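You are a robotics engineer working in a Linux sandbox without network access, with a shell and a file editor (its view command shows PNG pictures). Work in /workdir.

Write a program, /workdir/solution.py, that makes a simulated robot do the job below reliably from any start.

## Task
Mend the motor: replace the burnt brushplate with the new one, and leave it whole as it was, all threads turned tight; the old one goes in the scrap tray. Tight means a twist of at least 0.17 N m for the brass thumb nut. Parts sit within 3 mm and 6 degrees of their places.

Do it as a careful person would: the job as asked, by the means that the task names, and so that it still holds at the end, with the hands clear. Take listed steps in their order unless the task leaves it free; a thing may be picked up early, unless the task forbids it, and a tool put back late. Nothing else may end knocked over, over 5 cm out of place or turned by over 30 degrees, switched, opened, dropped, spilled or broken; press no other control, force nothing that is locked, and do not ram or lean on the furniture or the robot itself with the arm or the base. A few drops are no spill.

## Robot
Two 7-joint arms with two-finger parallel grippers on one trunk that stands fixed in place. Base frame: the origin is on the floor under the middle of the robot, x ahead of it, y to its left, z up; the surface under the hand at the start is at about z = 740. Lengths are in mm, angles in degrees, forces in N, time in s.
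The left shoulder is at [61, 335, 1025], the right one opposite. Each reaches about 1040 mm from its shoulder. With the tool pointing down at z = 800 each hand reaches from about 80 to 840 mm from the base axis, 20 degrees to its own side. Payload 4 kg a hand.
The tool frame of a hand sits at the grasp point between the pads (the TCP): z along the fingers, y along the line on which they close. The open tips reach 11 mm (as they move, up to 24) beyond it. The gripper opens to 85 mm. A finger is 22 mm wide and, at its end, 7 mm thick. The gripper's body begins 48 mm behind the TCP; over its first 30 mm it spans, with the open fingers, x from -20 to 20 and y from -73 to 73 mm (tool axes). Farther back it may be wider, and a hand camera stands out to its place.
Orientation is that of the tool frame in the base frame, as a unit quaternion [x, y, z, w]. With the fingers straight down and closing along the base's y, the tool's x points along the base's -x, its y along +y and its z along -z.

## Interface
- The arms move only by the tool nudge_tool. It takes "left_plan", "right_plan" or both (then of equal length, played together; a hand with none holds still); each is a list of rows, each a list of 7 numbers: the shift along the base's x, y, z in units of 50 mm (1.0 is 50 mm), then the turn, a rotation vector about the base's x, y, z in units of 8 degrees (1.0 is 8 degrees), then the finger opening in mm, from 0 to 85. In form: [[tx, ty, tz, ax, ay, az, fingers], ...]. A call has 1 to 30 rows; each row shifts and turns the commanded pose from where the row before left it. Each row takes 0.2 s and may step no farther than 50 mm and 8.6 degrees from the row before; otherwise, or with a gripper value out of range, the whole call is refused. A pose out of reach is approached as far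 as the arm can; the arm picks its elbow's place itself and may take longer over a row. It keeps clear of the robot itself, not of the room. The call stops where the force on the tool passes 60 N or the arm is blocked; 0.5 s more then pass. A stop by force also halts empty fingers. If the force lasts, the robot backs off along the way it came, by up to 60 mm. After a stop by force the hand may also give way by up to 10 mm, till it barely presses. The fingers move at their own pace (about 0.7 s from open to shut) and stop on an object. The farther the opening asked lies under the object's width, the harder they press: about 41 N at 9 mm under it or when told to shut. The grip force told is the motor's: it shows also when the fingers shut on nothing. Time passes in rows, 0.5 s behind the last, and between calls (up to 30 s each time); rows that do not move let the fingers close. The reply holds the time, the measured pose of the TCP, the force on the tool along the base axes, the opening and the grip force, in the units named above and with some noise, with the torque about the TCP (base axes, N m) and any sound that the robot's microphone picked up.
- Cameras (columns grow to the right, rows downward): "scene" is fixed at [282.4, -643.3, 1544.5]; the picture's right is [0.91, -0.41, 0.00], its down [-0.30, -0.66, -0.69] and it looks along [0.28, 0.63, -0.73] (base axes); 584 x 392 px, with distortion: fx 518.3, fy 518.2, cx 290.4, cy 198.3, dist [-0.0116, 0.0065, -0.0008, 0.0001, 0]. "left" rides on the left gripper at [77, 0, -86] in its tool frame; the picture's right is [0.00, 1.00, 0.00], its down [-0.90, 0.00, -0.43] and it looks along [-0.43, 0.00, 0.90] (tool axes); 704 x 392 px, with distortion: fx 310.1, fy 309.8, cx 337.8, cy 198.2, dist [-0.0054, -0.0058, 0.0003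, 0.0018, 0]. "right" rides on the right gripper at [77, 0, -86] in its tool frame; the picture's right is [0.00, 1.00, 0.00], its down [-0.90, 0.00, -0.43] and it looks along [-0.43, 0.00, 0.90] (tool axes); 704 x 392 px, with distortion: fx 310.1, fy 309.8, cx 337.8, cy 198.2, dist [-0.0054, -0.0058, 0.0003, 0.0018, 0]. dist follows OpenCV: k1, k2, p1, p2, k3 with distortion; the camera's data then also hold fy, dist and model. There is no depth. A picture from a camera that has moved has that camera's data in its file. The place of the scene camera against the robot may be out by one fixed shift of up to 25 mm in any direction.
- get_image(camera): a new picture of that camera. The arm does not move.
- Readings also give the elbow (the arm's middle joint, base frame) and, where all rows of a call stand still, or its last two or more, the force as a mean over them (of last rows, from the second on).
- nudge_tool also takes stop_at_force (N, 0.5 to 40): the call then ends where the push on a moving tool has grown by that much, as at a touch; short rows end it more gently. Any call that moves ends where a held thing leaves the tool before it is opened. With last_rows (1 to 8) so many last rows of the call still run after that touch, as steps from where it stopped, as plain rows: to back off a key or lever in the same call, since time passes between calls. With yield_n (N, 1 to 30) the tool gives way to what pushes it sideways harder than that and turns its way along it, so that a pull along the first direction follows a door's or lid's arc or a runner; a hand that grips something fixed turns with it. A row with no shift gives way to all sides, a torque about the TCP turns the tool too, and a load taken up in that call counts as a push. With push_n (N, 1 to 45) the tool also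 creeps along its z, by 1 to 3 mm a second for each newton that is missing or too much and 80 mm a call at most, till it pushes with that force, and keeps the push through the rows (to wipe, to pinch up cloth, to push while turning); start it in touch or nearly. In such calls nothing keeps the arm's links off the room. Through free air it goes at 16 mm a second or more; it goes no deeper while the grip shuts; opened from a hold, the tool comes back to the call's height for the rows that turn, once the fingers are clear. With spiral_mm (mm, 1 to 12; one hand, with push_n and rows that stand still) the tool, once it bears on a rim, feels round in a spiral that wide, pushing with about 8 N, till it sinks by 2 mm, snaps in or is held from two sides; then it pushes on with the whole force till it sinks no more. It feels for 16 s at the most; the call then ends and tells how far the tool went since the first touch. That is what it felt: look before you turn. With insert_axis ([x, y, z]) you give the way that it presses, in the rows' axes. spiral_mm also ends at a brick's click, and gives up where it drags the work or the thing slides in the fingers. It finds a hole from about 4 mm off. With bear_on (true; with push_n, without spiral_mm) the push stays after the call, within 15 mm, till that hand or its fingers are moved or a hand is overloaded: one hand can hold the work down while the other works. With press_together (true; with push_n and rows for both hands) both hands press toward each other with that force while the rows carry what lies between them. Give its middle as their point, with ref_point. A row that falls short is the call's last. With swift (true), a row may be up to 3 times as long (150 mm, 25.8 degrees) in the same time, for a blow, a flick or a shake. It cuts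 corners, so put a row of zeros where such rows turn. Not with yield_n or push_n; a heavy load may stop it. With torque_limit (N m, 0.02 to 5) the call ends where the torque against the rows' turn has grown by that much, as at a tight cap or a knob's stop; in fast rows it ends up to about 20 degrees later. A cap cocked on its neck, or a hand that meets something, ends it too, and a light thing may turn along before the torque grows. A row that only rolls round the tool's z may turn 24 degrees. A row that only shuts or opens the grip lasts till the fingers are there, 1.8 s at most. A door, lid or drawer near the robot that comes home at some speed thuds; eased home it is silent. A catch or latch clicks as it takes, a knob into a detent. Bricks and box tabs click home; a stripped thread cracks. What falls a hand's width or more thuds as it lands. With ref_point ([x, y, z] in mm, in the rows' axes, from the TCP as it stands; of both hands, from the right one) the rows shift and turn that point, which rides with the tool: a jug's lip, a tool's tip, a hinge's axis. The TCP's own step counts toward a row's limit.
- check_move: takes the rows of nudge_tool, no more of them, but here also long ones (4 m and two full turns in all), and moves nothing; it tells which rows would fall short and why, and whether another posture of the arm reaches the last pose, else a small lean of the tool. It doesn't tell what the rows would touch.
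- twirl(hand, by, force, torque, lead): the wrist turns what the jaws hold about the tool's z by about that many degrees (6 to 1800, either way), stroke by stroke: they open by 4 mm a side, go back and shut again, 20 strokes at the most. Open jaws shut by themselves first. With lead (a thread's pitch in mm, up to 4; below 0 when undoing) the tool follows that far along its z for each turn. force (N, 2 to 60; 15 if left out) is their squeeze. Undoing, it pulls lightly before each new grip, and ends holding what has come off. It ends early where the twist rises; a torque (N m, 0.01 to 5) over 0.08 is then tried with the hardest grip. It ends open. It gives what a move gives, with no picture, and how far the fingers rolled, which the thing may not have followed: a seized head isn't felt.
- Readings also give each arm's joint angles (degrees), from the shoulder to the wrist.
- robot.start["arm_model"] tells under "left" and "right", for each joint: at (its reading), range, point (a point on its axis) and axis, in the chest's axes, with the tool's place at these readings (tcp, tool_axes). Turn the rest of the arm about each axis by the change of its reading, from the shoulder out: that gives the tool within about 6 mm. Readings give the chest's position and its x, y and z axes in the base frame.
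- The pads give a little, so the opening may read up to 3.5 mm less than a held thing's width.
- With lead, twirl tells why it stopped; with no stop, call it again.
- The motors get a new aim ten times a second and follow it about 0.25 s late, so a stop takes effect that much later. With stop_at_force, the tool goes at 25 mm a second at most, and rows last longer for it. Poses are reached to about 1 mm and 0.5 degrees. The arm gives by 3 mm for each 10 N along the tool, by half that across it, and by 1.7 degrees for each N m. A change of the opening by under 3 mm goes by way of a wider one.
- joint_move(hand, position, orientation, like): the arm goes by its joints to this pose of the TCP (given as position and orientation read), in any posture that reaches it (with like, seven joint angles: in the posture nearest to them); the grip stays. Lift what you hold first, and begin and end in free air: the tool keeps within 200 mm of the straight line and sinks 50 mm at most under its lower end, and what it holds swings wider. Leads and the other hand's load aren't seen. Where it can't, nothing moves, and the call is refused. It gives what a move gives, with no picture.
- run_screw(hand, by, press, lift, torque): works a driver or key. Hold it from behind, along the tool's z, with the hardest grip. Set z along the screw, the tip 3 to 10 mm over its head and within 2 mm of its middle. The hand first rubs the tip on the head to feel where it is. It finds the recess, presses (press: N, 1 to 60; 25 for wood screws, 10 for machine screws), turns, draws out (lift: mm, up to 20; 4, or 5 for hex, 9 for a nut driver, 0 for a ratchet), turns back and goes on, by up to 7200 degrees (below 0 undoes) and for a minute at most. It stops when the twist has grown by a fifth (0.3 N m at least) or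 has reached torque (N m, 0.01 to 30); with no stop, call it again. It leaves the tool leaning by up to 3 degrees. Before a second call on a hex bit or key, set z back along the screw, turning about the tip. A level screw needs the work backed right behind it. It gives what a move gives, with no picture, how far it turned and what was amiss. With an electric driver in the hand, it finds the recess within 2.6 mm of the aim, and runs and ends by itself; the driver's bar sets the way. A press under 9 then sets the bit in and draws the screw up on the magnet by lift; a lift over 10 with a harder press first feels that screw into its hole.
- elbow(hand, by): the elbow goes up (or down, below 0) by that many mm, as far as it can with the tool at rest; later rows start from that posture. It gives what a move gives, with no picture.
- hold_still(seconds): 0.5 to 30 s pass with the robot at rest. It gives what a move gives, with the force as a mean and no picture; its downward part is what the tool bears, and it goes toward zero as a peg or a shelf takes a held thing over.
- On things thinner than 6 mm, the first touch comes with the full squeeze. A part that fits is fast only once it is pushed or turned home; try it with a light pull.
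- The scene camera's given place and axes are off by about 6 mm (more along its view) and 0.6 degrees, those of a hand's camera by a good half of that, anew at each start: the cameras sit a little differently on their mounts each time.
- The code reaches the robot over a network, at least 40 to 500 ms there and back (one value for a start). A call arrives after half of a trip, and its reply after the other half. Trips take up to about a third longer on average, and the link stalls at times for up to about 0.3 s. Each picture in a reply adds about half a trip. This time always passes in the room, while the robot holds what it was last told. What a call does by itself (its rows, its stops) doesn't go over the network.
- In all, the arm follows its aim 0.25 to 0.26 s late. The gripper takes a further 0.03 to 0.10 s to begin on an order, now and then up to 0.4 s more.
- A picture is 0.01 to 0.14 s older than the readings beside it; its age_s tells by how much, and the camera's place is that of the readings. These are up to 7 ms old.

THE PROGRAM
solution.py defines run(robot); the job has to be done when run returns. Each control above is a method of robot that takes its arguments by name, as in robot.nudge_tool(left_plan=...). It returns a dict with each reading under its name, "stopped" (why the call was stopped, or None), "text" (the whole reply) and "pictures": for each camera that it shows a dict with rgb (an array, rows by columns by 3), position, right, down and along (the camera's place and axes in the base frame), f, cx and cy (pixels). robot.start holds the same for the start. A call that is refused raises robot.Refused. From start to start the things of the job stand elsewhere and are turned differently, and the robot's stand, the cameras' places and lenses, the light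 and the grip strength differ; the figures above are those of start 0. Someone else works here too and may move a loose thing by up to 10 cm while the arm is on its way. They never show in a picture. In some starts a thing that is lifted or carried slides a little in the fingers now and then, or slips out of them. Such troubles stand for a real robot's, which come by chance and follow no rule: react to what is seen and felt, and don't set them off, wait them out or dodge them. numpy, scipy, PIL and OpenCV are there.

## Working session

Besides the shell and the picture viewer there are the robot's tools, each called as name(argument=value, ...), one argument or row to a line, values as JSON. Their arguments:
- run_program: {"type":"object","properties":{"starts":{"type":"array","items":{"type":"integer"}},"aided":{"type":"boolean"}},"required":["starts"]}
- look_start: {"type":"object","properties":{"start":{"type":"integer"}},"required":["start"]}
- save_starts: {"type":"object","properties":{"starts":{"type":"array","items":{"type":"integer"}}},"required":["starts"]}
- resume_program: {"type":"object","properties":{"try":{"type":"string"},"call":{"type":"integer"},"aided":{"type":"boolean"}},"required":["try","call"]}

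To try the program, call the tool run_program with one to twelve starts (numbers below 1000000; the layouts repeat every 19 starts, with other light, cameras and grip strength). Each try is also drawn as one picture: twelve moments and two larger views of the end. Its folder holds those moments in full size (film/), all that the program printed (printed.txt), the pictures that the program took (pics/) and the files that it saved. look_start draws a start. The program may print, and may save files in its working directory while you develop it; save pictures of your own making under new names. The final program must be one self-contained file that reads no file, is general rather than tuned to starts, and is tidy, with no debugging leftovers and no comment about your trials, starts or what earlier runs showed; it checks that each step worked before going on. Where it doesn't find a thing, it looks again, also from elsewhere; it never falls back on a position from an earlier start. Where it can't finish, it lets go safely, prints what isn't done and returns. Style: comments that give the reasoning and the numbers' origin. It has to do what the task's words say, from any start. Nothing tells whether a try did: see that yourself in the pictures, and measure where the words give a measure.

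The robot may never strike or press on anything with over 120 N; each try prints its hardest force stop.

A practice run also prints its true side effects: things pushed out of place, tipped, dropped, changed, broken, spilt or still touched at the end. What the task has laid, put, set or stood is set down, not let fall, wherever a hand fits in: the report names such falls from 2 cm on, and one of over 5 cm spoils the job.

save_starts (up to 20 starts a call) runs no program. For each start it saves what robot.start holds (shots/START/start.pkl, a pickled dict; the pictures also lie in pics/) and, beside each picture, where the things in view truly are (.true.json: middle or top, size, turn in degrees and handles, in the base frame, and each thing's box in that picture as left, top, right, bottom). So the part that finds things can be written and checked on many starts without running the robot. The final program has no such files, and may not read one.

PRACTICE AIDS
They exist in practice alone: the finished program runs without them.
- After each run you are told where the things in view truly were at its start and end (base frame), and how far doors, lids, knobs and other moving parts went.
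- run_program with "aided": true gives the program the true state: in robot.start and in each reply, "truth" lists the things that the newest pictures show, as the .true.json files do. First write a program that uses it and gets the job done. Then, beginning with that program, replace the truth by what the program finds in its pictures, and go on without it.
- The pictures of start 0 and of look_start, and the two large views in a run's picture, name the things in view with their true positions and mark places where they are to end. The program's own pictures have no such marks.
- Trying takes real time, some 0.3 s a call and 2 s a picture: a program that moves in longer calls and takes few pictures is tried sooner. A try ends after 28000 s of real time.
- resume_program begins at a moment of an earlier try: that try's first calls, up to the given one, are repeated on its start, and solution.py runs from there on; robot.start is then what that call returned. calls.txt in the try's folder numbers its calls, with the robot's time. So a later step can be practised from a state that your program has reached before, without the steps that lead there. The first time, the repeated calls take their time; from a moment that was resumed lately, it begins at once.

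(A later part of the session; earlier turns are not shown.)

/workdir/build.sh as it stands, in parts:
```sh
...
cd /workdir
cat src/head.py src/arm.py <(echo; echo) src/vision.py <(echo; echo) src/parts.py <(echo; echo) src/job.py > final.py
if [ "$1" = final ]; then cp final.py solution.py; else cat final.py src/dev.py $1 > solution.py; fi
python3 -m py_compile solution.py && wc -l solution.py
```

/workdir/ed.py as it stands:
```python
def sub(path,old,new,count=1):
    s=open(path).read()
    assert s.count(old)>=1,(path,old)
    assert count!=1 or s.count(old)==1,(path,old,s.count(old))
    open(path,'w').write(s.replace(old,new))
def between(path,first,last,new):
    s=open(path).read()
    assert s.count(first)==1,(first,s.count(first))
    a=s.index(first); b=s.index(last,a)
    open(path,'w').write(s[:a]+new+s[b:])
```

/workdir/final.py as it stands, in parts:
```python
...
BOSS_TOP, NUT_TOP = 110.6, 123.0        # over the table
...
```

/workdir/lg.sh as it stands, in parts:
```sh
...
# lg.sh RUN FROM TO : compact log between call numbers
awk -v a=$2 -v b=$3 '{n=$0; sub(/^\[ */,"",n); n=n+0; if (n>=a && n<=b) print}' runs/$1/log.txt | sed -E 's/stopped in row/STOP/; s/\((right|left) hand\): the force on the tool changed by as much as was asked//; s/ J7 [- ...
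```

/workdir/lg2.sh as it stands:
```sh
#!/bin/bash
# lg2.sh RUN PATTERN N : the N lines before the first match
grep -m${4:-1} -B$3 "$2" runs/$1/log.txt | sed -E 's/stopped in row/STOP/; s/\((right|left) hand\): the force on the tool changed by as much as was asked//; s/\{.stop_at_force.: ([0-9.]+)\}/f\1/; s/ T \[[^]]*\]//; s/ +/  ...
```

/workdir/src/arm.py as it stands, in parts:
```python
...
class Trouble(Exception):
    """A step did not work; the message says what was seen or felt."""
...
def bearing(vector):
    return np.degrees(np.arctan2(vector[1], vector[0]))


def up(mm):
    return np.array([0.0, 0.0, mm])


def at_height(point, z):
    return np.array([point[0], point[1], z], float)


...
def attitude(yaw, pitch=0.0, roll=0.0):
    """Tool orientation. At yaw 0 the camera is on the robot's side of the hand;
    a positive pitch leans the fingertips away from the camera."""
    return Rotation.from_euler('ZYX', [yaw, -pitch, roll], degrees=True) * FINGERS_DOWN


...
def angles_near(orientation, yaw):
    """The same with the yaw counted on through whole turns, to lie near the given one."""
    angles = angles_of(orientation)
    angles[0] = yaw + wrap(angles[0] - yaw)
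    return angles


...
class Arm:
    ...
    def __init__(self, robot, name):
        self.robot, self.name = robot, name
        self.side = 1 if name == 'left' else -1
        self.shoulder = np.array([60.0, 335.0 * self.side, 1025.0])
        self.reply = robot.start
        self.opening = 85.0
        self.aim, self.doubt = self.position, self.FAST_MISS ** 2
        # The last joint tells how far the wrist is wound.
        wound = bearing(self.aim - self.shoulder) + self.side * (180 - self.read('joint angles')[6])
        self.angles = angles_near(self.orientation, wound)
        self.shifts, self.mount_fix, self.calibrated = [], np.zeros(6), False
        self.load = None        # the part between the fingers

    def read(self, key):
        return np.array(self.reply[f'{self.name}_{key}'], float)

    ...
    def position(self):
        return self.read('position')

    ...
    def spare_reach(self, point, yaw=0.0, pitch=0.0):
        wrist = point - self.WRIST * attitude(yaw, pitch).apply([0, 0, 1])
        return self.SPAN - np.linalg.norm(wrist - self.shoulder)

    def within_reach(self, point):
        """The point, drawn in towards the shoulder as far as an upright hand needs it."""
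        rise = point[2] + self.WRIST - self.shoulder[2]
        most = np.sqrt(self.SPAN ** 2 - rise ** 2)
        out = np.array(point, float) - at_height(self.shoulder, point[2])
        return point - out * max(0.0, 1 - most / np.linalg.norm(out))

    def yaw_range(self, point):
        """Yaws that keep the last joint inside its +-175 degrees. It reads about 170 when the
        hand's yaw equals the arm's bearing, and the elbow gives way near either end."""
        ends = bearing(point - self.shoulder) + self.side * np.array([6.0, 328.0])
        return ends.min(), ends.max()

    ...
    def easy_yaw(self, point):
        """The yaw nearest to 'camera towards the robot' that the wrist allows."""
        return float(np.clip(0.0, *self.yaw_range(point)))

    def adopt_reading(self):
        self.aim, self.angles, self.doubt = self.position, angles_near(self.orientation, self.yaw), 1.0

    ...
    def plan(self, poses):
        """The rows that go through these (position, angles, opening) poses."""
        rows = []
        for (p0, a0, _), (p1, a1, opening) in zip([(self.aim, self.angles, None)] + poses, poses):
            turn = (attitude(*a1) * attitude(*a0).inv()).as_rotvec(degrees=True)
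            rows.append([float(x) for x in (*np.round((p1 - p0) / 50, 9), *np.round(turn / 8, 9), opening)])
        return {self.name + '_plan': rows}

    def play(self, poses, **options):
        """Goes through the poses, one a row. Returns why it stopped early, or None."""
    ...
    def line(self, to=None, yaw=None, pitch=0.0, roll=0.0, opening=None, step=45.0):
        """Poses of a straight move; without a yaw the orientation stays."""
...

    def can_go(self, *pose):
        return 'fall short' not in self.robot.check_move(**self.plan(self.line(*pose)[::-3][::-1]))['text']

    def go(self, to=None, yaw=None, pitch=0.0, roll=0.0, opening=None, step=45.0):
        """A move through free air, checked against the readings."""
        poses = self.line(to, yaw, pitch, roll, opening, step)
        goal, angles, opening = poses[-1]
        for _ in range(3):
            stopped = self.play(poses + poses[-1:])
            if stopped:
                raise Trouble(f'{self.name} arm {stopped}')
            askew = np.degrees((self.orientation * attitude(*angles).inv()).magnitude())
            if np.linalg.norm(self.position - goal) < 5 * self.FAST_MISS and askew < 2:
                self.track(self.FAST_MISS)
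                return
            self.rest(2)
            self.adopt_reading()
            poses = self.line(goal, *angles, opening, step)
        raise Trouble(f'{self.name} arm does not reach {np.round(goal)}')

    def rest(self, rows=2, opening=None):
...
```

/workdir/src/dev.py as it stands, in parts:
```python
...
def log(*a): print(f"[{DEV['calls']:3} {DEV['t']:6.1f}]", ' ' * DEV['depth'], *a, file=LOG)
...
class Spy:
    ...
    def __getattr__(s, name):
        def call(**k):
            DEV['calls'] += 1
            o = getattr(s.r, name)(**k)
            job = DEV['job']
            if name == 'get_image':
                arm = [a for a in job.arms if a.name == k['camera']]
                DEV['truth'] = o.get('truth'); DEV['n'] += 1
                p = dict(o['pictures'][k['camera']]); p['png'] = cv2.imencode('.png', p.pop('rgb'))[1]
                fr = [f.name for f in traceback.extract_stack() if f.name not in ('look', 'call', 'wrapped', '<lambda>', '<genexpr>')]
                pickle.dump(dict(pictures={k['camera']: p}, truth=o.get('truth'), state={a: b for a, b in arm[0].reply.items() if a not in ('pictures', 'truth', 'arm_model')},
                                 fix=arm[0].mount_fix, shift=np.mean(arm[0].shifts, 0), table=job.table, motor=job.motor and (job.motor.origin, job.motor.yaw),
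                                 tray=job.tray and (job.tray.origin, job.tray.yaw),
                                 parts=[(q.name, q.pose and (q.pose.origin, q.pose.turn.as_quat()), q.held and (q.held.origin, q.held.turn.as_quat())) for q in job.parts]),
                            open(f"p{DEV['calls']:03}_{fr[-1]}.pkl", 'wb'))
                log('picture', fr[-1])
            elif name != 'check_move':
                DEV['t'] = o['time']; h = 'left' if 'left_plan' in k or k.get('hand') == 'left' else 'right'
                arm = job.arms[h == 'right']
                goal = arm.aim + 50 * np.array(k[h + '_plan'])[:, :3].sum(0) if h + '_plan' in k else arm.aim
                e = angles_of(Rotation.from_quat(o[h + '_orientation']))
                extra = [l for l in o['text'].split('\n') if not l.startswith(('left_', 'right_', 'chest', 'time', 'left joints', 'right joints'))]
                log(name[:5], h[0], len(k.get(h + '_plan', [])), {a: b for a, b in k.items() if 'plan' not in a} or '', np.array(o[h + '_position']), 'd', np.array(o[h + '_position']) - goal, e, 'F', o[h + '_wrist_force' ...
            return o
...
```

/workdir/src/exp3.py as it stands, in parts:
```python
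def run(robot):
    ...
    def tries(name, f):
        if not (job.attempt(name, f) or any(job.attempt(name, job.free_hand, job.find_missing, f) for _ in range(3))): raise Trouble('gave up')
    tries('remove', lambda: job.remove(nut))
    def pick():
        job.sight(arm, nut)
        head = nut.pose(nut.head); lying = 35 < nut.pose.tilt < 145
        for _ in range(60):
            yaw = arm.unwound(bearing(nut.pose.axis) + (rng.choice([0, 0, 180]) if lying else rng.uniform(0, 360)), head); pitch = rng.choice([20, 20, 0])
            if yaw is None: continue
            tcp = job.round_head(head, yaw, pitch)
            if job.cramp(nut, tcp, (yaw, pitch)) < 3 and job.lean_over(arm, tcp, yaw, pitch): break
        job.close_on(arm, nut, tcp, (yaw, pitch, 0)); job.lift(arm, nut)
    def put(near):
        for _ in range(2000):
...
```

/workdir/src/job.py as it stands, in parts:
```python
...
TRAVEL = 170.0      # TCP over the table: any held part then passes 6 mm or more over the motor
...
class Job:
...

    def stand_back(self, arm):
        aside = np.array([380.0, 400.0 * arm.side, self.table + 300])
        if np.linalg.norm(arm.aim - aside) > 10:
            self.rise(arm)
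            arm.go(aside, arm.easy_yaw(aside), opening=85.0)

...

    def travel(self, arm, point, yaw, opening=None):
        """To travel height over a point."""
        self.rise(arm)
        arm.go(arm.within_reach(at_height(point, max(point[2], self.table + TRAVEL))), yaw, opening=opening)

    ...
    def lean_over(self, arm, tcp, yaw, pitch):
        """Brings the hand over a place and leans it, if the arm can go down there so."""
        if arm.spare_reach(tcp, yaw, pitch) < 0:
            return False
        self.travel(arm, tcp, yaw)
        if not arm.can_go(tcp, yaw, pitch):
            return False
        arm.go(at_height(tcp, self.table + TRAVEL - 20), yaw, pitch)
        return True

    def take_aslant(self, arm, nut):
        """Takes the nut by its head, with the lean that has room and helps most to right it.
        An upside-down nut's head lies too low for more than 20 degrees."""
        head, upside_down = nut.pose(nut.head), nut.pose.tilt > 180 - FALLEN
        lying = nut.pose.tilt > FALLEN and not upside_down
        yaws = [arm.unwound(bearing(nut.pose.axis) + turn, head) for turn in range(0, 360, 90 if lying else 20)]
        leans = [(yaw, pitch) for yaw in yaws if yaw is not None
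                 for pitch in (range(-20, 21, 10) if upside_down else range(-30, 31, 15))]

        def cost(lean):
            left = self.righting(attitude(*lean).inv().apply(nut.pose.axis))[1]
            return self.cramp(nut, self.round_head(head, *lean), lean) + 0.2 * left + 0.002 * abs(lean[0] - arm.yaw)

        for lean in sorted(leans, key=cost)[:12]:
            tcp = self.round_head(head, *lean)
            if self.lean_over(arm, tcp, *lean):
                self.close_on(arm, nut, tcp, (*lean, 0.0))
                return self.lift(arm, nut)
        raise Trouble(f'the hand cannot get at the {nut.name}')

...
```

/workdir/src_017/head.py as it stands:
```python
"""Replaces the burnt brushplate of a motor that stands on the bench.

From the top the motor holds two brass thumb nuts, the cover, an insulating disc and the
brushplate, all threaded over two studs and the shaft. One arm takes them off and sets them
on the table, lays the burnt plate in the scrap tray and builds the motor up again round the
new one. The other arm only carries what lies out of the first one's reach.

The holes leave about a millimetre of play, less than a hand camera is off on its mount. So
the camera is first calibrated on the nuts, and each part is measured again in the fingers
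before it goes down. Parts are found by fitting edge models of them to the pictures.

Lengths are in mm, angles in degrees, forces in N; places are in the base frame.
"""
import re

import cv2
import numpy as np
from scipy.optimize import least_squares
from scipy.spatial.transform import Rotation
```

```bash
cd /workdir && grep -h -A12 "Traceback" runs/020_start8/log.txt | head -30; ./lg2.sh 020_start8 "zero norm" 22 | cut -c1-150; for s in 0 4 11; do echo == $s; ./lg2.sh 020_start$s "TROUBLE.*\(slipped\|left the tool\)" 9 2| cut -c1-190; done
```

```text
== 0
[ 89 234.1] < lean_over ((array([535.7, -25. , 768.1]), np.float64(-61.79348918517104), 30), True, 0.0)
[ 90 236.3] nudge r 7 [531.9 -15.3 783.1] d [ 0.6 1.6 -0.9] [-62.5 30.1 0.4] F [-0.4, -0.5, 0.3] gap 37.5 0.1 J7 32.4
[ 91 237.6] nudge r 2 [532.1 -15.5 783.3] d [ 0.7 1.3 -0.6] [-62.5 30.1 0.4] F [-0.1, -0.3, -0.8] gap 37.5 0.0 J7 32.4
[ 92 239.7] nudge r 5 f6.0 [536.2 -24. 766.8] d [ 0.5 1. -1.3] [-62.5 30.1 0.4] F [0.7, -0.5, 0.2] gap 37.5 0.1 J7 31.9
[ 93 241.2] nudge r 1 [536.3 -24. 767.2] d [ 0.3 0.4 -0.2] [-62.5 30.1 0.4] F [0.2, 0.3, -0.7] gap 24.1 40.4 J7 31.9
[ 94 242.4] nudge r 2 [536.3 -24. 767.2] d [ 0.3 0.4 -0.2] [-62.5 30.1 0.4] F [0.2, 0.0, 0.3] gap 24.1 40.4 J7 31.9
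[ 94 242.4] > lift right nut
[ 95 243.7] nudge r 2 f20.0 [536.8 -23.1 775.1] d [0.8 1.3 0.3] [-62.5 30.1 0.4] F [0.5, -0.4, -0.6] gap 24.1 40.8 J7 32.2
[ 96 246.1] nudge r 6 [536.9 -23.9 908.1] d [ 0.6 -0. -1.9] [-62.4 30. 0.4] F [0.1, 0.1, 0.4] gap 0.0 32.9 J7 40.7 STOP 6 (right hand): the held thing left the tool
[ 96 246.1] TROUBLE right arm STOP 6 (right hand): the held thing left the tool
--
[177 386.6] nudge r 2 [494.5 -19.9 792.5] d [ 0.1 0.2 -0.1] [19.7 -0. 0. ] F [-0.3, -0.5, 0.5] gap 38.1 0.0 J7 114.6
[178 388.5] nudge r 5 f6.0 [494.3 -20.8 775. ] d [-0.1 -0.7 0.7] [19.7 -0. 0. ] F [0.1, -0.2, 0.1] gap 38.1 0.1 J7 114.2
[179 390.0] nudge r 1 [494.8 -20.3 775.4] d [0.5 0.2 0.7] [19.7 0. 0.1] F [-0.2, 1.4, -0.7] gap 24.8 40.5 J7 114.3
[180 391.3] nudge r 2 [494.8 -20.3 775.4] d [0.5 0.2 0.7] [19.7 -0. 0. ] F [0.6, 1.0, 0.2] gap 24.8 40.8 J7 114.3
[180 391.3] > lift right nut
[181 393.0] nudge r 4 f20.0 [494.7 -20.5 789.7] d [ 0.4 -0. 1. ] [19.6 -0. 0. ] F [1.0, 0.6, -0.7] gap 24.8 40.9 J7 114.6
[182 395.1] nudge r 6 [493.1 -19.4 909.6] d [-1.4 1.1 -0.4] [19.7 -0. 0. ] F [0.5, 0.0, -0.9] gap 24.8 40.5 J7 118.7
[182 395.1] > lean_over
[183 401.1] nudge r 30 [530.6 -3.6 908.9] d [-7.5 -4.7 -1.1] [179.4 0.2 -0.1] F [0.4, 0.5, -0.1] gap 0.2 32.6 J7 -62.9 heard: thud STOP 26 (right hand): the held thing left the tool
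[183 401.1] TROUBLE right arm STOP 26 (right hand): the held thing left the tool
== 4
[116 259.1] nudge l 2 [545.6 172.7 786.3] d [-0. -1.2 0.9] [-0.6 19.7 0.3] F [-0.3, 0.0, -0.3] gap 38.4 0.1 J7 86.2
[117 260.7] nudge l 5 f6.0 [553.1 173.3 768.7] d [ 1.2 -0.7 0.6] [-0.6 19.7 0.3] F [0.9, -0.1, 0.6] gap 38.4 0.0 J7 85.6
[118 261.7] nudge l 1 [553. 173.3 768.7] d [ 0.5 -0.3 0.3] [-0.6 19.7 0.3] F [-0.1, -0.7, -0.2] gap 24.6 35.0 J7 85.6
[119 262.6] nudge l 2 [553. 173.3 768.7] d [ 0.5 -0.3 0.3] [-0.6 19.7 0.3] F [0.5, -0.2, 0.4] gap 24.6 34.6 J7 85.6
[119 262.6] > lift right nut
[120 264.4] nudge l 6 [553.2 172.8 911.3] d [ 0.7 -0.8 1.3] [-0.6 19.9 0.3] F [0.0, -0.2, -0.9] gap 24.6 34.6 J7 102.7
[120 264.4] > stand_up right nut
[120 264.4] > lean_over
[121 267.4] nudge l 19 [530.3 95.8 910.4] d [18.6 70. 0.4] [68.2 9.3 -0. ] F [-0.3, -0.3, 0.8] gap 0.0 27.8 J7 46.4 STOP 11 (left hand): the held thing left the tool
[121 267.4] TROUBLE left arm STOP 11 (left hand): the held thing left the tool
--
[179 357.7] > grip right nut
[180 359.6] nudge l 3 [494.7 70. 794.3] d [-0.2 -0.2 0. ] [13.2 0.3 0.2] F [0.1, 0.0, 0.2] gap 37.5 0.0 J7 -23.7
[181 360.6] nudge l 2 [494.9 70. 794.6] d [-0. -0.2 0.3] [13.2 0.3 0.2] F [-0.5, -0.1, 0.0] gap 37.5 0.2 J7 -23.7
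[182 362.2] nudge l 5 f6.0 [495.5 70.4 774.7] d [ 0.6 0.2 -1.3] [13.2 0.3 0.2] F [0.3, -0.1, 0.6] gap 37.5 0.1 J7 -22.8
[183 363.3] nudge l 1 [495.5 70.3 774.9] d [ 0.3 0. -0.4] [13.2 0.3 0.2] F [-0.1, 0.3, 0.7] gap 24.0 34.6 J7 -22.8
[184 364.3] nudge l 2 [495.5 70.3 774.9] d [ 0.3 0. -0.4] [13.2 0.3 0.2] F [-0.1, 0.3, 0.7] gap 24.0 34.9 J7 -22.8
[184 364.3] > lift right nut
[185 365.6] nudge l 4 f20.0 [494.8 69.4 790.5] d [-0.4 -0.9 1.2] [13.2 0.3 0.2] F [0.7, -0.8, -0.2] gap 24.0 35.0 J7 -23.4
[186 367.6] nudge l 6 [494.7 69.5 912.6] d [-0.4 -0.4 2.6] [13.2 0.3 0.2] F [0.4, -0.7, 0.1] gap 0.1 28.6 J7 -28.6 STOP 6 (left hand): the held thing left the tool
[186 367.6] TROUBLE left arm STOP 6 (left hand): the held thing left the tool
== 11
[220 458.8] nudge l 1 [423.5 -93. 768.4] d [-0.1 0. 0. ] [114.9 29.8 0. ] F [-0.5, 0.1, -0.4] gap 24.0 32.8 J7 -155.7
[221 459.9] nudge l 2 [423.5 -92.9 768.4] d [-0.1 0.1 0. ] [114.9 29.8 0. ] F [-0.2, -1.2, 0.1] gap 24.0 32.4 J7 -155.7
[221 459.9] > lift right nut
[222 461.1] nudge l 2 f20.0 [423.5 -93.5 775.7] d [-0.1 -0.5 -0.1] [114.9 29.8 0. ] F [0.8, -0.3, -1.4] gap 24.0 32.9 J7 -155.7
[223 463.3] nudge l 6 [424. -93.4 895.6] d [ 0.4 -0.2 -14.7] [114.8 30. 0. ] F [0.2, -0.5, -0.5] gap 24.0 32.8 J7 -162.6 left hand out of reach, approached as far as the arm can: row 5 (row 
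[224 464.5] nudge l 2 [423.8 -93.4 895.2] d [ 0.2 -0.2 -15.1] [114.8 30. 0. ] F [0.5, 0.2, -0.7] gap 24.0 33.4 J7 -162.6
[225 465.4] nudge l 2 [423.2 -92.7 900.4] d [-0.4 0.5 -9.9] [114.7 29.6 0.1] F [0.5, -0.5, 0.0] gap 24.0 33.3 J7 -162.4 left hand out of reach, approached as far as the arm can: row 1 (row 1
[226 466.6] nudge l 2 [423.3 -92.9 900.6] d [-0.3 0.3 -9.7] [114.7 29.6 0.1] F [1.3, -0.3, -1.1] gap 24.0 32.5 J7 -162.4
[227 467.5] nudge l 2 [422. -92.4 904.3] d [-1.6 0.8 -6. ] [114.7 29.6 0.1] F [-0.2, 0.5, -0.8] gap 16.8 1.4 J7 -162.4 left hand out of reach, approached as far as the arm can: row 1 (row 1:
[227 467.5] TROUBLE the right nut has slipped out of the fingers
--
[242 494.8] nudge l 5 f6.0 [ 360.4 -219.9 767.7] d [-0.5 0.4 -0.7] [-17.5 29.8 0.1] F [0.4, 0.5, 0.2] gap 37.8 0.0 J7 -11.0
[243 496.2] nudge l 1 [ 360.3 -219.8 767.8] d [-0.3 0.2 -0.2] [-17.6 29.8 0. ] F [-0.1, -0.1, -0.6] gap 23.6 32.3 J7 -11.0
[244 497.3] nudge l 2 [ 360.4 -219.8 767.8] d [-0.2 0.2 -0.2] [-17.6 29.8 0. ] F [0.1, 0.3, 0.8] gap 23.6 32.7 J7 -11.0
[244 497.3] > lift right nut
[245 498.2] nudge l 1 f20.0 [ 360.3 -219.7 769.1] d [-0.3 0.3 -0.7] [-17.6 29.8 0. ] F [0.0, 0.2, -0.2] gap 23.6 33.0 J7 -10.9
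[246 500.2] nudge l 6 [ 360.6 -220.3 910.9] d [ 0.1 -0.4 0.6] [-17.5 29.8 0.1] F [-0.5, 0.5, -0.6] gap 23.6 33.0 J7 -3.5
[246 500.2] > stand_up right nut
[246 500.2] > lean_over
[247 504.8] nudge l 21 [409.8 -99.2 911.3] d [ -8.7 -22.2 1. ] [95.7 4.3 0. ] F [0.3, -0.6, -0.5] gap 0.0 25.3 J7 -105.8 heard: thud STOP 19 (left hand): the held thing left the tool
[247 504.8] TROUBLE left arm STOP 19 (left hand): the held thing left the tool
```

```bash
cd /workdir && python3 - <<'E'
from ed import *
A='src/arm.py'; J='src/job.py'
between(A,"        # The last joint tells how far the wrist is wound.","        self.shifts, self.mount_fix",
'''        self.angles = angles_near(self.orientation, self.wound_yaw())
        self.posture, self.stuck = self.read('joint angles').tolist(), False
''')
sub(A,'''    def yaw_range(self, point):
        """Yaws that keep the last joint inside its +-175 degrees. It reads about 170 when the
        hand's yaw equals the arm's bearing, and the elbow gives way near either end."""
''','''    def wound_yaw(self):
        """The hand's yaw as the last joint tells it, which reads about 170 at the arm's bearing."""
        return bearing(self.aim - self.shoulder) + self.side * (170 - self.read('joint angles')[6])

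    def yaw_range(self, point):
        """Yaws that keep the last joint inside its +-175 degrees; the elbow gives way near the ends."""
''')
between(A,"    def can_go(self, *pose):","    def go(self",'''    def can_go(self, points, angles):
        poses = [(point, angles, self.opening) for point in points]
        return 'fall short' not in self.robot.check_move(**self.plan(poses))['text']

''')
sub(A,"""        raise Trouble(f'{self.name} arm does not reach {np.round(goal)}')
""","""        self.stuck = True
        raise Trouble(f'{self.name} arm does not reach {np.round(goal)}')

    def is_contorted(self):
        \"\"\"After leaning, the wrist may come back flipped over: the last joint is then half a turn out.\"\"\"
        return self.stuck or abs(self.yaw - self.wound_yaw()) > 60

    def unwind(self, point):
        \"\"\"Goes by the joints to this point, into the posture that the arm began in.\"\"\"
        self.reply = self.robot.joint_move(hand=self.name, position=point.tolist(), like=self.posture,
                                           orientation=attitude(self.easy_yaw(point)).as_quat().tolist())
        self.angles, self.stuck = np.array([self.easy_yaw(point), 0, 0]), False
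        self.adopt_reading()
""")
between(J,"    def stand_back(self, arm):","    def travel(",'''    def aside(self, arm):
        return np.array([380.0, 400.0 * arm.side, self.table + 330])

    def stand_back(self, arm):
        if np.linalg.norm(arm.aim - self.aside(arm)) > 10:
            self.travel(arm, self.aside(arm), arm.easy_yaw(self.aside(arm)), 85.0)

    def rise(self, arm):
        """Up to travel height, ending upright and in the usual posture."""
        if not arm.stuck and (arm.aim[2] < self.table + TRAVEL - 2 or np.abs(arm.angles[1:]).max() > 5):
            arm.go(arm.within_reach(at_height(arm.aim, max(arm.aim[2], self.table + TRAVEL))), arm.yaw, step=30)
        if arm.is_contorted():
            # A move by the joints may sink by 50 mm and swing wide, so it has to begin high up.
            for _ in range(4):
                arm.adopt_reading()
                easier = arm.yaw + 0.3 * arm.side * arm.read('joint angles')[6]
                arm.play(arm.line(arm.within_reach(at_height(arm.aim, self.aside(arm)[2])), easier, step=30))
                if arm.position[2] > self.aside(arm)[2] - 30:
                    return arm.unwind(self.aside(arm))
            raise Trouble(f'the {arm.name} arm cannot rise')

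''')
between(J,"        if arm.spare_reach(tcp, yaw, pitch) < 0:","    def take_aslant",'''        above = at_height(tcp, max(tcp[2] + 40, self.table + NUT_TOP))
        if arm.spare_reach(above, yaw, pitch) < 0:
            return False
        self.travel(arm, tcp, yaw)
        if not arm.can_go([above, tcp], [yaw, pitch]):
            return False
        arm.go(above, yaw, pitch)
        return True

''')
sub('src/dev.py',"'J7', o[h + '_joint angles'][6],","'J7', np.round(o[h + '_joint angles'][3:]),")
sub('src/dev.py',"""                arm = job.arms[h == 'right']
""","""                arm = job.arms[h == 'right']
                if name == 'joint_move': log(o['text'].replace(chr(10), ' | ')[:600])
""")
sub('lg.sh',"s/ J7 [-0-9.]+//","s/ J7 \\[[^]]*\\]//")
s=open('src/exp3.py').read()
s=s.replace("""and job.lean_over(arm, tcp, yaw, pitch): break
        job.close_on""","""and job.lean_over(arm, tcp, yaw, pitch): break
        else: return job.take_aslant(arm, nut)
        job.close_on""")
s=s.replace("for _ in range(3))): raise","for _ in range(7))): raise")
open('src/exp3.py','w').write(s)
E
./build.sh src/exp3.py; grep -n "def approach" -A8 src/job.py
```

```text
1668 solution.py
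60:    def approach(self, arm, point, yaw, opening=None):
61-        """To a point below travel height: directly if that is a small move, else from above."""
62-        if flat_distance(arm.aim, point) > 25 or abs(yaw - arm.yaw) > 15:
63-            self.travel(arm, point, yaw, opening)
64-        if np.linalg.norm(arm.aim - point) > 2 or abs(yaw - arm.yaw) > 1 or opening != arm.opening:
65-            arm.go(point, yaw, opening=opening, step=30)
66-
67-    def look(self, arm):
68-        self.views = self.views[-9:] + [arm.look()]
```

run_program(
  starts=[0,1,2,4,8,10,11,14],
  aided=true,
)

```text
start 0: the program ran to its end; ended at 783 s after 392 calls; force stops 0; side effects: none; picture: runs/021_start0/film.png
truly, at the start (base frame, mm): new brushplate middle [519.0, 130.0, 747.0], turned -38.0 degrees; motor end cover middle [635.0, -50.0, 831.0], turned -90.0 degrees; brass thumb nut middle [635.0, -12.0, 850.0], turned -90.0 degrees; brass thumb nut middle [635.0, -88.0, 850.0], turned -90.0 degrees; scrap tray top [656.0, -320.0, 744.0], turned -116.0 degrees
truly, at the end (base frame, mm): new brushplate middle [519.0, 130.0, 747.0], turned -38.0 degrees; motor end cover middle [635.0, -50.0, 831.0], turned -90.0 degrees; brass thumb nut middle [635.0, -12.0, 850.0], turned -90.0 degrees; brass thumb nut middle [496.0, -19.0, 753.0], turned 45.0 degrees; scrap tray top [656.0, -320.0, 744.0], turned -116.0 degrees; white loom lead middle [624.0, -526.0, 744.0]; scrap tray middle [656.0, -320.0, 752.0], turned -116.0 degrees
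fallen 70 heading 117 at [-92.3  11.7  10.9] right
recovered in 73 right nut: err [-0.   0.  -0.1] yaw 0.0 tilt 0.0 | true [495.0, -80.0, 753.0] -67.0 0
fallen 70 heading 131 at [-93.7  49.1  10.9] right
recovered in 73 right nut: err [ 0.3  0.4 -0.1] yaw 0.0 tilt 0.0 | true [495.0, -80.0, 753.0] 23.0 0
topple: the right nut has slipped out of the fingers
topple: the right nut has slipped out of the fingers
fallen 70 heading -74 at [-45.4  95.8  10.9] right
take: the fingers met something on the way down to the right nut
take: the right nut has slipped out of the fingers
recovered in 181 right nut: err [-0.6 -0.3 -0.1] yaw 0.0 tilt 0.0 | true [496.0, -19.0, 753.0] 45.0 0

start 1: the program crashed; ended at 339 s after 141 calls; force stops 0; side effects: none; picture: runs/021_start1/film.png
truly, at the start (base frame, mm): new brushplate middle [534.0, 190.0, 747.0], turned -143.0 degrees; motor end cover middle [585.0, 0.0, 831.0], turned -90.0 degrees; brass thumb nut middle [585.0, 38.0, 850.0], turned -90.0 degrees; brass thumb nut middle [585.0, -38.0, 850.0], turned -90.0 degrees; scrap tray top [563.0, -226.0, 744.0], turned -90.0 degrees; scrap tray middle [563.0, -226.0, 752.0], turned -90.0 degrees; white loom lead middle [574.0, -476.0, 744.0]; white loom plug middle [719.0, -410.0, 748.0], turned -90.0 degrees; red loom lead middle [620.0, -511.0, 744.0]
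truly, at the end (base frame, mm): new brushplate middle [534.0, 190.0, 747.0], turned -143.0 degrees; motor end cover middle [585.0, 0.0, 831.0], turned -90.0 degrees; brass thumb nut middle [585.0, 38.0, 850.0], turned -90.0 degrees; brass thumb nut middle [368.0, -106.0, 751.0], turned 112.0 degrees; scrap tray top [563.0, -226.0, 744.0], turned -90.0 degrees; motor leaflet middle [849.0, 10.0, 873.0], turned -90.0 degrees; scrap tray middle [563.0, -226.0, 752.0], turned -90.0 degrees
remove: the right nut has slipped out of the fingers
topple: right arm stopped in row 1 (right hand): the held thing left the tool
topple: the right nut is not seen where it should be
topple: the right nut is not seen where it should be
topple: the right nut is not seen where it should be
topple: the right nut is not seen where it should be
topple: the right nut is not seen where it should be
topple: the right nut is not seen where it should be
topple: the right nut is not seen where it should be
Traceback (most recent call last):
  File "solution.py", line 1662, in run
    if rng.random() < 0.6: tries('topple', lambda: (pick(), put(False)))
                           ~~~~~^^^^^^^^^^^^^^^^^^^^^^^^^^^^^^^^^^^^^^^^
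  File "solution.py", line 1638, in tries
    if not (job.attempt(name, f) or any(job.attempt(name, job.free_hand, job.find_missing, f) for _ in range(7))): raise Trouble('gave up')
                                                                                                                   ^^^^^^^^^^^^^^^^^^^^^^^^
<run_path>.Trouble: gave up

start 2: the program crashed; ended at 430 s after 212 calls; force stops 0; side effects: mend nut1 is still touched; picture: runs/021_start2/film.png
truly, at the start (base frame, mm): new brushplate middle [591.0, 251.0, 747.0], turned 69.0 degrees; motor end cover middle [635.0, 50.0, 831.0], turned -90.0 degrees; brass thumb nut middle [635.0, 88.0, 850.0], turned -90.0 degrees; brass thumb nut middle [635.0, 12.0, 850.0], turned -90.0 degrees; scrap tray top [624.0, -188.0, 744.0], turned -89.0 degrees; scrap tray middle [624.0, -188.0, 752.0], turned -89.0 degrees; white loom lead middle [623.0, -426.0, 744.0]; white loom plug middle [769.0, -360.0, 748.0], turned -90.0 degrees
truly, at the end (base frame, mm): new brushplate middle [591.0, 251.0, 747.0], turned 69.0 degrees; motor end cover middle [635.0, 50.0, 831.0], turned -90.0 degrees; brass thumb nut middle [635.0, 88.0, 850.0], turned -90.0 degrees; brass thumb nut middle [552.0, 108.0, 1049.0], turned 51.0 degrees; scrap tray top [624.0, -188.0, 744.0], turned -89.0 degrees; white loom lead middle [623.0, -426.0, 744.0]; red loom lead middle [670.0, -462.0, 744.0]; blue loom lead middle [664.0, -504.0, 744.0]; scrap tray middle [624.0, -188.0, 752.0], turned -89.0 degrees
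fallen 70 heading 169 at [-94.9 -20.3  10.9] left
recovered in 71 right nut: err [-0.2 -0.3 -0.2] yaw 0.0 tilt 0.0 | true [525.0, 140.0, 753.0] -70.0 0
fallen 70 heading 166 at [-74.1  54.9  10.9] left
take: it found no way there; nothing moved
take: it found no way there; nothing moved
take: it found no way there; nothing moved
take: it found no way there; nothing moved
take: it found no way there; nothing moved
take: it found no way there; nothing moved
take: it found no way there; nothing moved
take: it found no way there; nothing moved
Traceback (most recent call last):
  File "solution.py", line 1666, in run
    tries('take', lambda: (job.take(arm, nut), job.park(arm, nut)))
    ~~~~~^^^^^^^^^^^^^^^^^^^^^^^^^^^^^^^^^^^^^^^^^^^^^^^^^^^^^^^^^^
  File "solution.py", line 1638, in tries
    if not (job.attempt(name, f) or any(job.attempt(name, job.free_hand, job.find_missing, f) for _ in range(7))): raise Trouble('gave up')
                                                                                                                   ^^^^^^^^^^^^^^^^^^^^^^^^
<run_path>.Trouble: gave up

start 4: the program ran to its end; ended at 913 s after 553 calls; force stops 0; side effects: none; picture: runs/021_start4/film.png
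truly, at the start (base frame, mm): new brushplate middle [607.0, 261.0, 747.0], turned 163.0 degrees; motor end cover middle [635.0, 100.0, 831.0], turned -90.0 degrees; brass thumb nut middle [635.0, 138.0, 850.0], turned -90.0 degrees; brass thumb nut middle [635.0, 62.0, 850.0], turned -90.0 degrees; scrap tray top [719.0, -152.0, 744.0], turned -111.0 degrees; scrap tray middle [719.0, -152.0, 752.0], turned -111.0 degrees; white loom lead middle [624.0, -376.0, 744.0]
truly, at the end (base frame, mm): new brushplate middle [607.0, 261.0, 747.0], turned 163.0 degrees; motor end cover middle [635.0, 100.0, 831.0], turned -90.0 degrees; brass thumb nut middle [635.0, 138.0, 850.0], turned -90.0 degrees; brass thumb nut middle [495.0, 70.0, 753.0], turned 129.0 degrees; scrap tray top [719.0, -152.0, 744.0], turned -111.0 degrees; white loom lead middle [624.0, -376.0, 744.0]; blue loom lead middle [665.0, -454.0, 744.0]; red loom lead middle [670.0, -411.0, 744.0]
topple: the right nut has slipped out of the fingers
topple: left arm stopped in row 6 (left hand): the held thing left the tool
topple: left arm stopped in row 6 (left hand): the held thing left the tool
fallen 90 heading 174 at [-52.2  70.6  12.2] left
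recovered in 68 right nut: err [0.2 0.7 0. ] yaw 0.0 tilt 0.0 | true [495.0, 69.0, 753.0] 160.0 0
topple: left arm stopped in row 2 (left hand): the held thing left the tool
topple: left arm stopped in row 6 (left hand): the held thing left the tool
fallen 180 heading 0 at [-86.8 -16.5  13. ] left
take: left arm stopped in row 17 (left hand): the held thing left the tool
take: the right nut is not seen where it should be
recovered in 253 right nut: err [ 0.2 -0.3  0. ] yaw 0.0 tilt 0.0 | true [494.0, 130.0, 753.0] -46.0 0
fallen 90 heading -161 at [-72.3  51.5  12.2] left
take: the right nut has slipped out of the fingers
recovered in 79 right nut: err [0.3 0.2 0. ] yaw 0.0 tilt 0.0 | true [495.0, 70.0, 753.0] 129.0 0

start 8: the program ran to its end; ended at 817 s after 479 calls; force stops 0; side effects: none; picture: runs/021_start8/film.png
truly, at the start (base frame, mm): new brushplate middle [537.0, 55.0, 747.0], turned 58.0 degrees; motor end cover middle [685.0, -50.0, 831.0], turned -90.0 degrees; brass thumb nut middle [685.0, -12.0, 850.0], turned -90.0 degrees; brass thumb nut middle [685.0, -88.0, 850.0], turned -90.0 degrees; scrap tray top [664.0, -315.0, 744.0], turned -106.0 degrees; scrap tray middle [664.0, -315.0, 752.0], turned -106.0 degrees
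truly, at the end (base frame, mm): new brushplate middle [537.0, 55.0, 747.0], turned 58.0 degrees; motor end cover middle [685.0, -50.0, 831.0], turned -90.0 degrees; brass thumb nut middle [685.0, -12.0, 850.0], turned -90.0 degrees; brass thumb nut middle [546.0, -79.0, 753.0], turned 50.0 degrees; scrap tray top [664.0, -315.0, 744.0], turned -106.0 degrees; scrap tray middle [664.0, -315.0, 752.0], turned -106.0 degrees
fallen 90 heading -178 at [-60.3 -32.5  12.2] right
take: right arm stopped in row 1 (right hand): the held thing left the tool
take: the right nut is not seen where it should be
take: the right nut has slipped out of the fingers
recovered in 241 right nut: err [-0.8  0.6 -0.2] yaw 0.0 tilt 0.0 | true [546.0, -80.0, 753.0] 171.0 0
fallen 71 heading -22 at [-72.5   7.9  10.9] right
take: right arm stopped in row 12 (right hand): the held thing left the tool
recovered in 132 right nut: err [-0.4 -0.3 -0.2] yaw 0.0 tilt 0.0 | true [566.0, -129.0, 753.0] 73.0 0
fallen 70 heading -178 at [-79.8 -41.8  10.9] right
recovered in 60 right nut: err [-0.3 -0.1 -0.2] yaw 0.0 tilt 0.0 | true [546.0, -79.0, 753.0] 50.0 0

start 10: the program ran to its end; ended at 627 s after 344 calls; force stops 0; side effects: none; picture: runs/021_start10/film.png
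truly, at the start (base frame, mm): new brushplate middle [616.0, 258.0, 747.0], turned 59.0 degrees; motor end cover middle [535.0, 100.0, 831.0], turned -90.0 degrees; brass thumb nut middle [535.0, 138.0, 850.0], turned -90.0 degrees; brass thumb nut middle [535.0, 62.0, 850.0], turned -90.0 degrees; scrap tray top [589.0, -69.0, 744.0], turned -86.0 degrees
truly, at the end (base frame, mm): new brushplate middle [616.0, 258.0, 747.0], turned 59.0 degrees; motor end cover middle [535.0, 100.0, 831.0], turned -90.0 degrees; brass thumb nut middle [535.0, 138.0, 850.0], turned -90.0 degrees; brass thumb nut middle [425.0, 10.0, 753.0], turned 114.0 degrees; scrap tray top [589.0, -69.0, 744.0], turned -86.0 degrees; white loom lead middle [523.0, -376.0, 744.0]; red loom lead middle [570.0, -412.0, 744.0]; blue loom lead middle [564.0, -454.0, 744.0]; blue loom plug middle [604.0, -532.0, 748.0], turned 180.0 degrees; red loom plug middle [668.0, -467.0, 748.0], turned 180.0 degrees; white loom plug middle [669.0, -310.0, 748.0], turned -90.0 degrees
fallen 70 heading 136 at [-80.8 -11.9  10.9] left
take: the right nut has slipped out of the fingers
take: the right nut has slipped out of the fingers
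take: the right nut is not seen where it should be
recovered in 206 right nut: err [-0.5  0.2 -0.2] yaw 0.0 tilt 0.0 | true [425.0, 190.0, 753.0] 138.0 0
fallen 70 heading 167 at [-74.5 -32.2  10.9] left
recovered in 61 right nut: err [-0.7 -0.1 -0.2] yaw 0.0 tilt 0.0 | true [425.0, 190.0, 753.0] 18.0 0
fallen 0 heading 0 at [-85.4 -32.9  13. ] left
recovered in 25 right nut: err [ 0.1 -0.5 -0.2] yaw 0.0 tilt 0.0 | true [425.0, 10.0, 753.0] 114.0 0

start 11: the program ran to its end; ended at 621 s after 317 calls; force stops 0; side effects: none; picture: runs/021_start11/film.png
truly, at the start (base frame, mm): new brushplate middle [509.0, 250.0, 747.0], turned 97.0 degrees; motor end cover middle [535.0, 0.0, 831.0], turned -90.0 degrees; brass thumb nut middle [535.0, 38.0, 850.0], turned -90.0 degrees; brass thumb nut middle [535.0, -38.0, 850.0], turned -90.0 degrees; scrap tray top [617.0, -192.0, 744.0], turned -83.0 degrees; scrap tray middle [617.0, -192.0, 752.0], turned -83.0 degrees
truly, at the end (base frame, mm): new brushplate middle [509.0, 250.0, 747.0], turned 97.0 degrees; motor end cover middle [535.0, 0.0, 831.0], turned -90.0 degrees; brass thumb nut middle [535.0, 38.0, 850.0], turned -90.0 degrees; brass thumb nut middle [395.0, -30.0, 753.0], turned -140.0 degrees; scrap tray top [617.0, -192.0, 744.0], turned -83.0 degrees; white loom lead middle [524.0, -476.0, 744.0]; red loom lead middle [570.0, -511.0, 744.0]; blue loom lead middle [565.0, -554.0, 744.0]; white loom plug middle [669.0, -410.0, 748.0], turned -90.0 degrees
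fallen 0 heading 0 at [-88.5  51.2  13. ] left
recovered in 30 right nut: err [-0.3 -0.8 -0.1] yaw 0.0 tilt 0.0 | true [425.0, -90.0, 753.0] -84.0 0
fallen 70 heading 146 at [-90.   -9.1  10.9] left
recovered in 71 right nut: err [-0.6 -0.2 -0.1] yaw 0.0 tilt 0.0 | true [426.0, 90.0, 753.0] 41.0 0
fallen 180 heading 0 at [-102.4  -12.7   13. ] left
recovered in 110 right nut: err [-0.1 -0.1 -0.1] yaw 0.0 tilt 0.0 | true [395.0, -30.0, 753.0] -140.0 0

start 14: the program ran to its end; ended at 557 s after 337 calls; force stops 0; side effects: none; picture: runs/021_start14/film.png
truly, at the start (base frame, mm): new brushplate middle [441.0, 114.0, 747.0], turned 163.0 degrees; motor end cover middle [535.0, -50.0, 831.0], turned -90.0 degrees; brass thumb nut middle [535.0, -12.0, 850.0], turned -90.0 degrees; brass thumb nut middle [535.0, -88.0, 850.0], turned -90.0 degrees; scrap tray top [608.0, -300.0, 744.0], turned -86.0 degrees; scrap tray middle [608.0, -300.0, 752.0], turned -86.0 degrees; white loom plug middle [669.0, -460.0, 748.0], turned -90.0 degrees; white loom lead middle [524.0, -526.0, 744.0]; motor leaflet middle [757.0, 49.0, 873.0], turned -89.0 degrees; red loom lead middle [570.0, -561.0, 744.0]
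truly, at the end (base frame, mm): new brushplate middle [441.0, 114.0, 747.0], turned 163.0 degrees; motor end cover middle [535.0, -50.0, 831.0], turned -90.0 degrees; brass thumb nut middle [535.0, -12.0, 850.0], turned -90.0 degrees; brass thumb nut middle [394.0, -80.0, 753.0], turned -78.0 degrees; scrap tray top [608.0, -300.0, 744.0], turned -86.0 degrees; white loom lead middle [524.0, -526.0, 744.0]; scrap tray middle [608.0, -300.0, 752.0], turned -86.0 degrees; red loom lead middle [570.0, -561.0, 744.0]; blue loom lead middle [565.0, -604.0, 744.0]; white loom plug middle [669.0, -460.0, 748.0], turned -90.0 degrees
topple: the fingers shut to 0 mm on the right nut
topple: the right nut is not seen where it should be
topple: right arm stopped in row 1 (right hand): the held thing left the tool
fallen 90 heading -174 at [-64.4 -54.8  12.2] right
recovered in 59 right nut: err [0.4 0.3 0. ] yaw 0.0 tilt 0.0 | true [394.0, -80.0, 753.0] 74.0 0
fallen 90 heading 173 at [-82.9  36.1  12.2] right
take: the right nut has slipped out of the fingers
recovered in 58 right nut: err [ 0.2 -0.3  0. ] yaw 0.0 tilt 0.0 | true [395.0, -80.0, 753.0] -105.0 0
fallen 70 heading -122 at [ -4.6 -95.5  10.9] right
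recovered in 70 right nut: err [0.  0.1 0. ] yaw 0.0 tilt 0.0 | true [394.0, -80.0, 753.0] -78.0 0
```

```bash
cd /workdir && ls && wc -l src/*.py && cat build.sh && ls runs | tail -30
```

```text
__pycache__
body.py
build.sh
ed.py
final.py
fixes.pkl
lg.sh
lg2.sh
lib0.py
mont.py
ortho0.py
pics
runs
shots
solution.py
src
src_014
src_017
start0
t1.py
t10.py
t11.py
t12.py
t13.py
t14.py
t15.py
t16.py
t17.py
t18.py
t19.py
t2.py
t20.py
t21.py
t22.py
t23.py
t24.py
t25.py
t26.py
t27.py
t28.py
t29.py
t3.py
t30.py
t4.py
t5.py
t6.py
t7.py
t8.py
t9.py
v
vlib.py
  258 src/arm.py
   30 src/collect.py
   91 src/dev.py
   24 src/exp1.py
   19 src/exp2.py
   39 src/exp3.py
   21 src/head.py
  820 src/job.py
  185 src/parts.py
  248 src/vision.py
 1735 total
#!/bin/bash
cd /workdir
cat src/head.py src/arm.py <(echo; echo) src/vision.py <(echo; echo) src/parts.py <(echo; echo) src/job.py > final.py
if [ "$1" = final ]; then cp final.py solution.py; else cat final.py src/dev.py $1 > solution.py; fi
python3 -m py_compile solution.py && wc -l solution.py
018_start14
018_start2
018_start3
018_start8
019_start0
019_start10
019_start11
019_start15
019_start2
019_start4
019_start8
019_start9
020_start0
020_start1
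020_start10
020_start11
020_start14
020_start15
020_start2
020_start4
020_start8
020_start9
021_start0
021_start1
021_start10
021_start11
021_start14
021_start2
021_start4
021_start8
```

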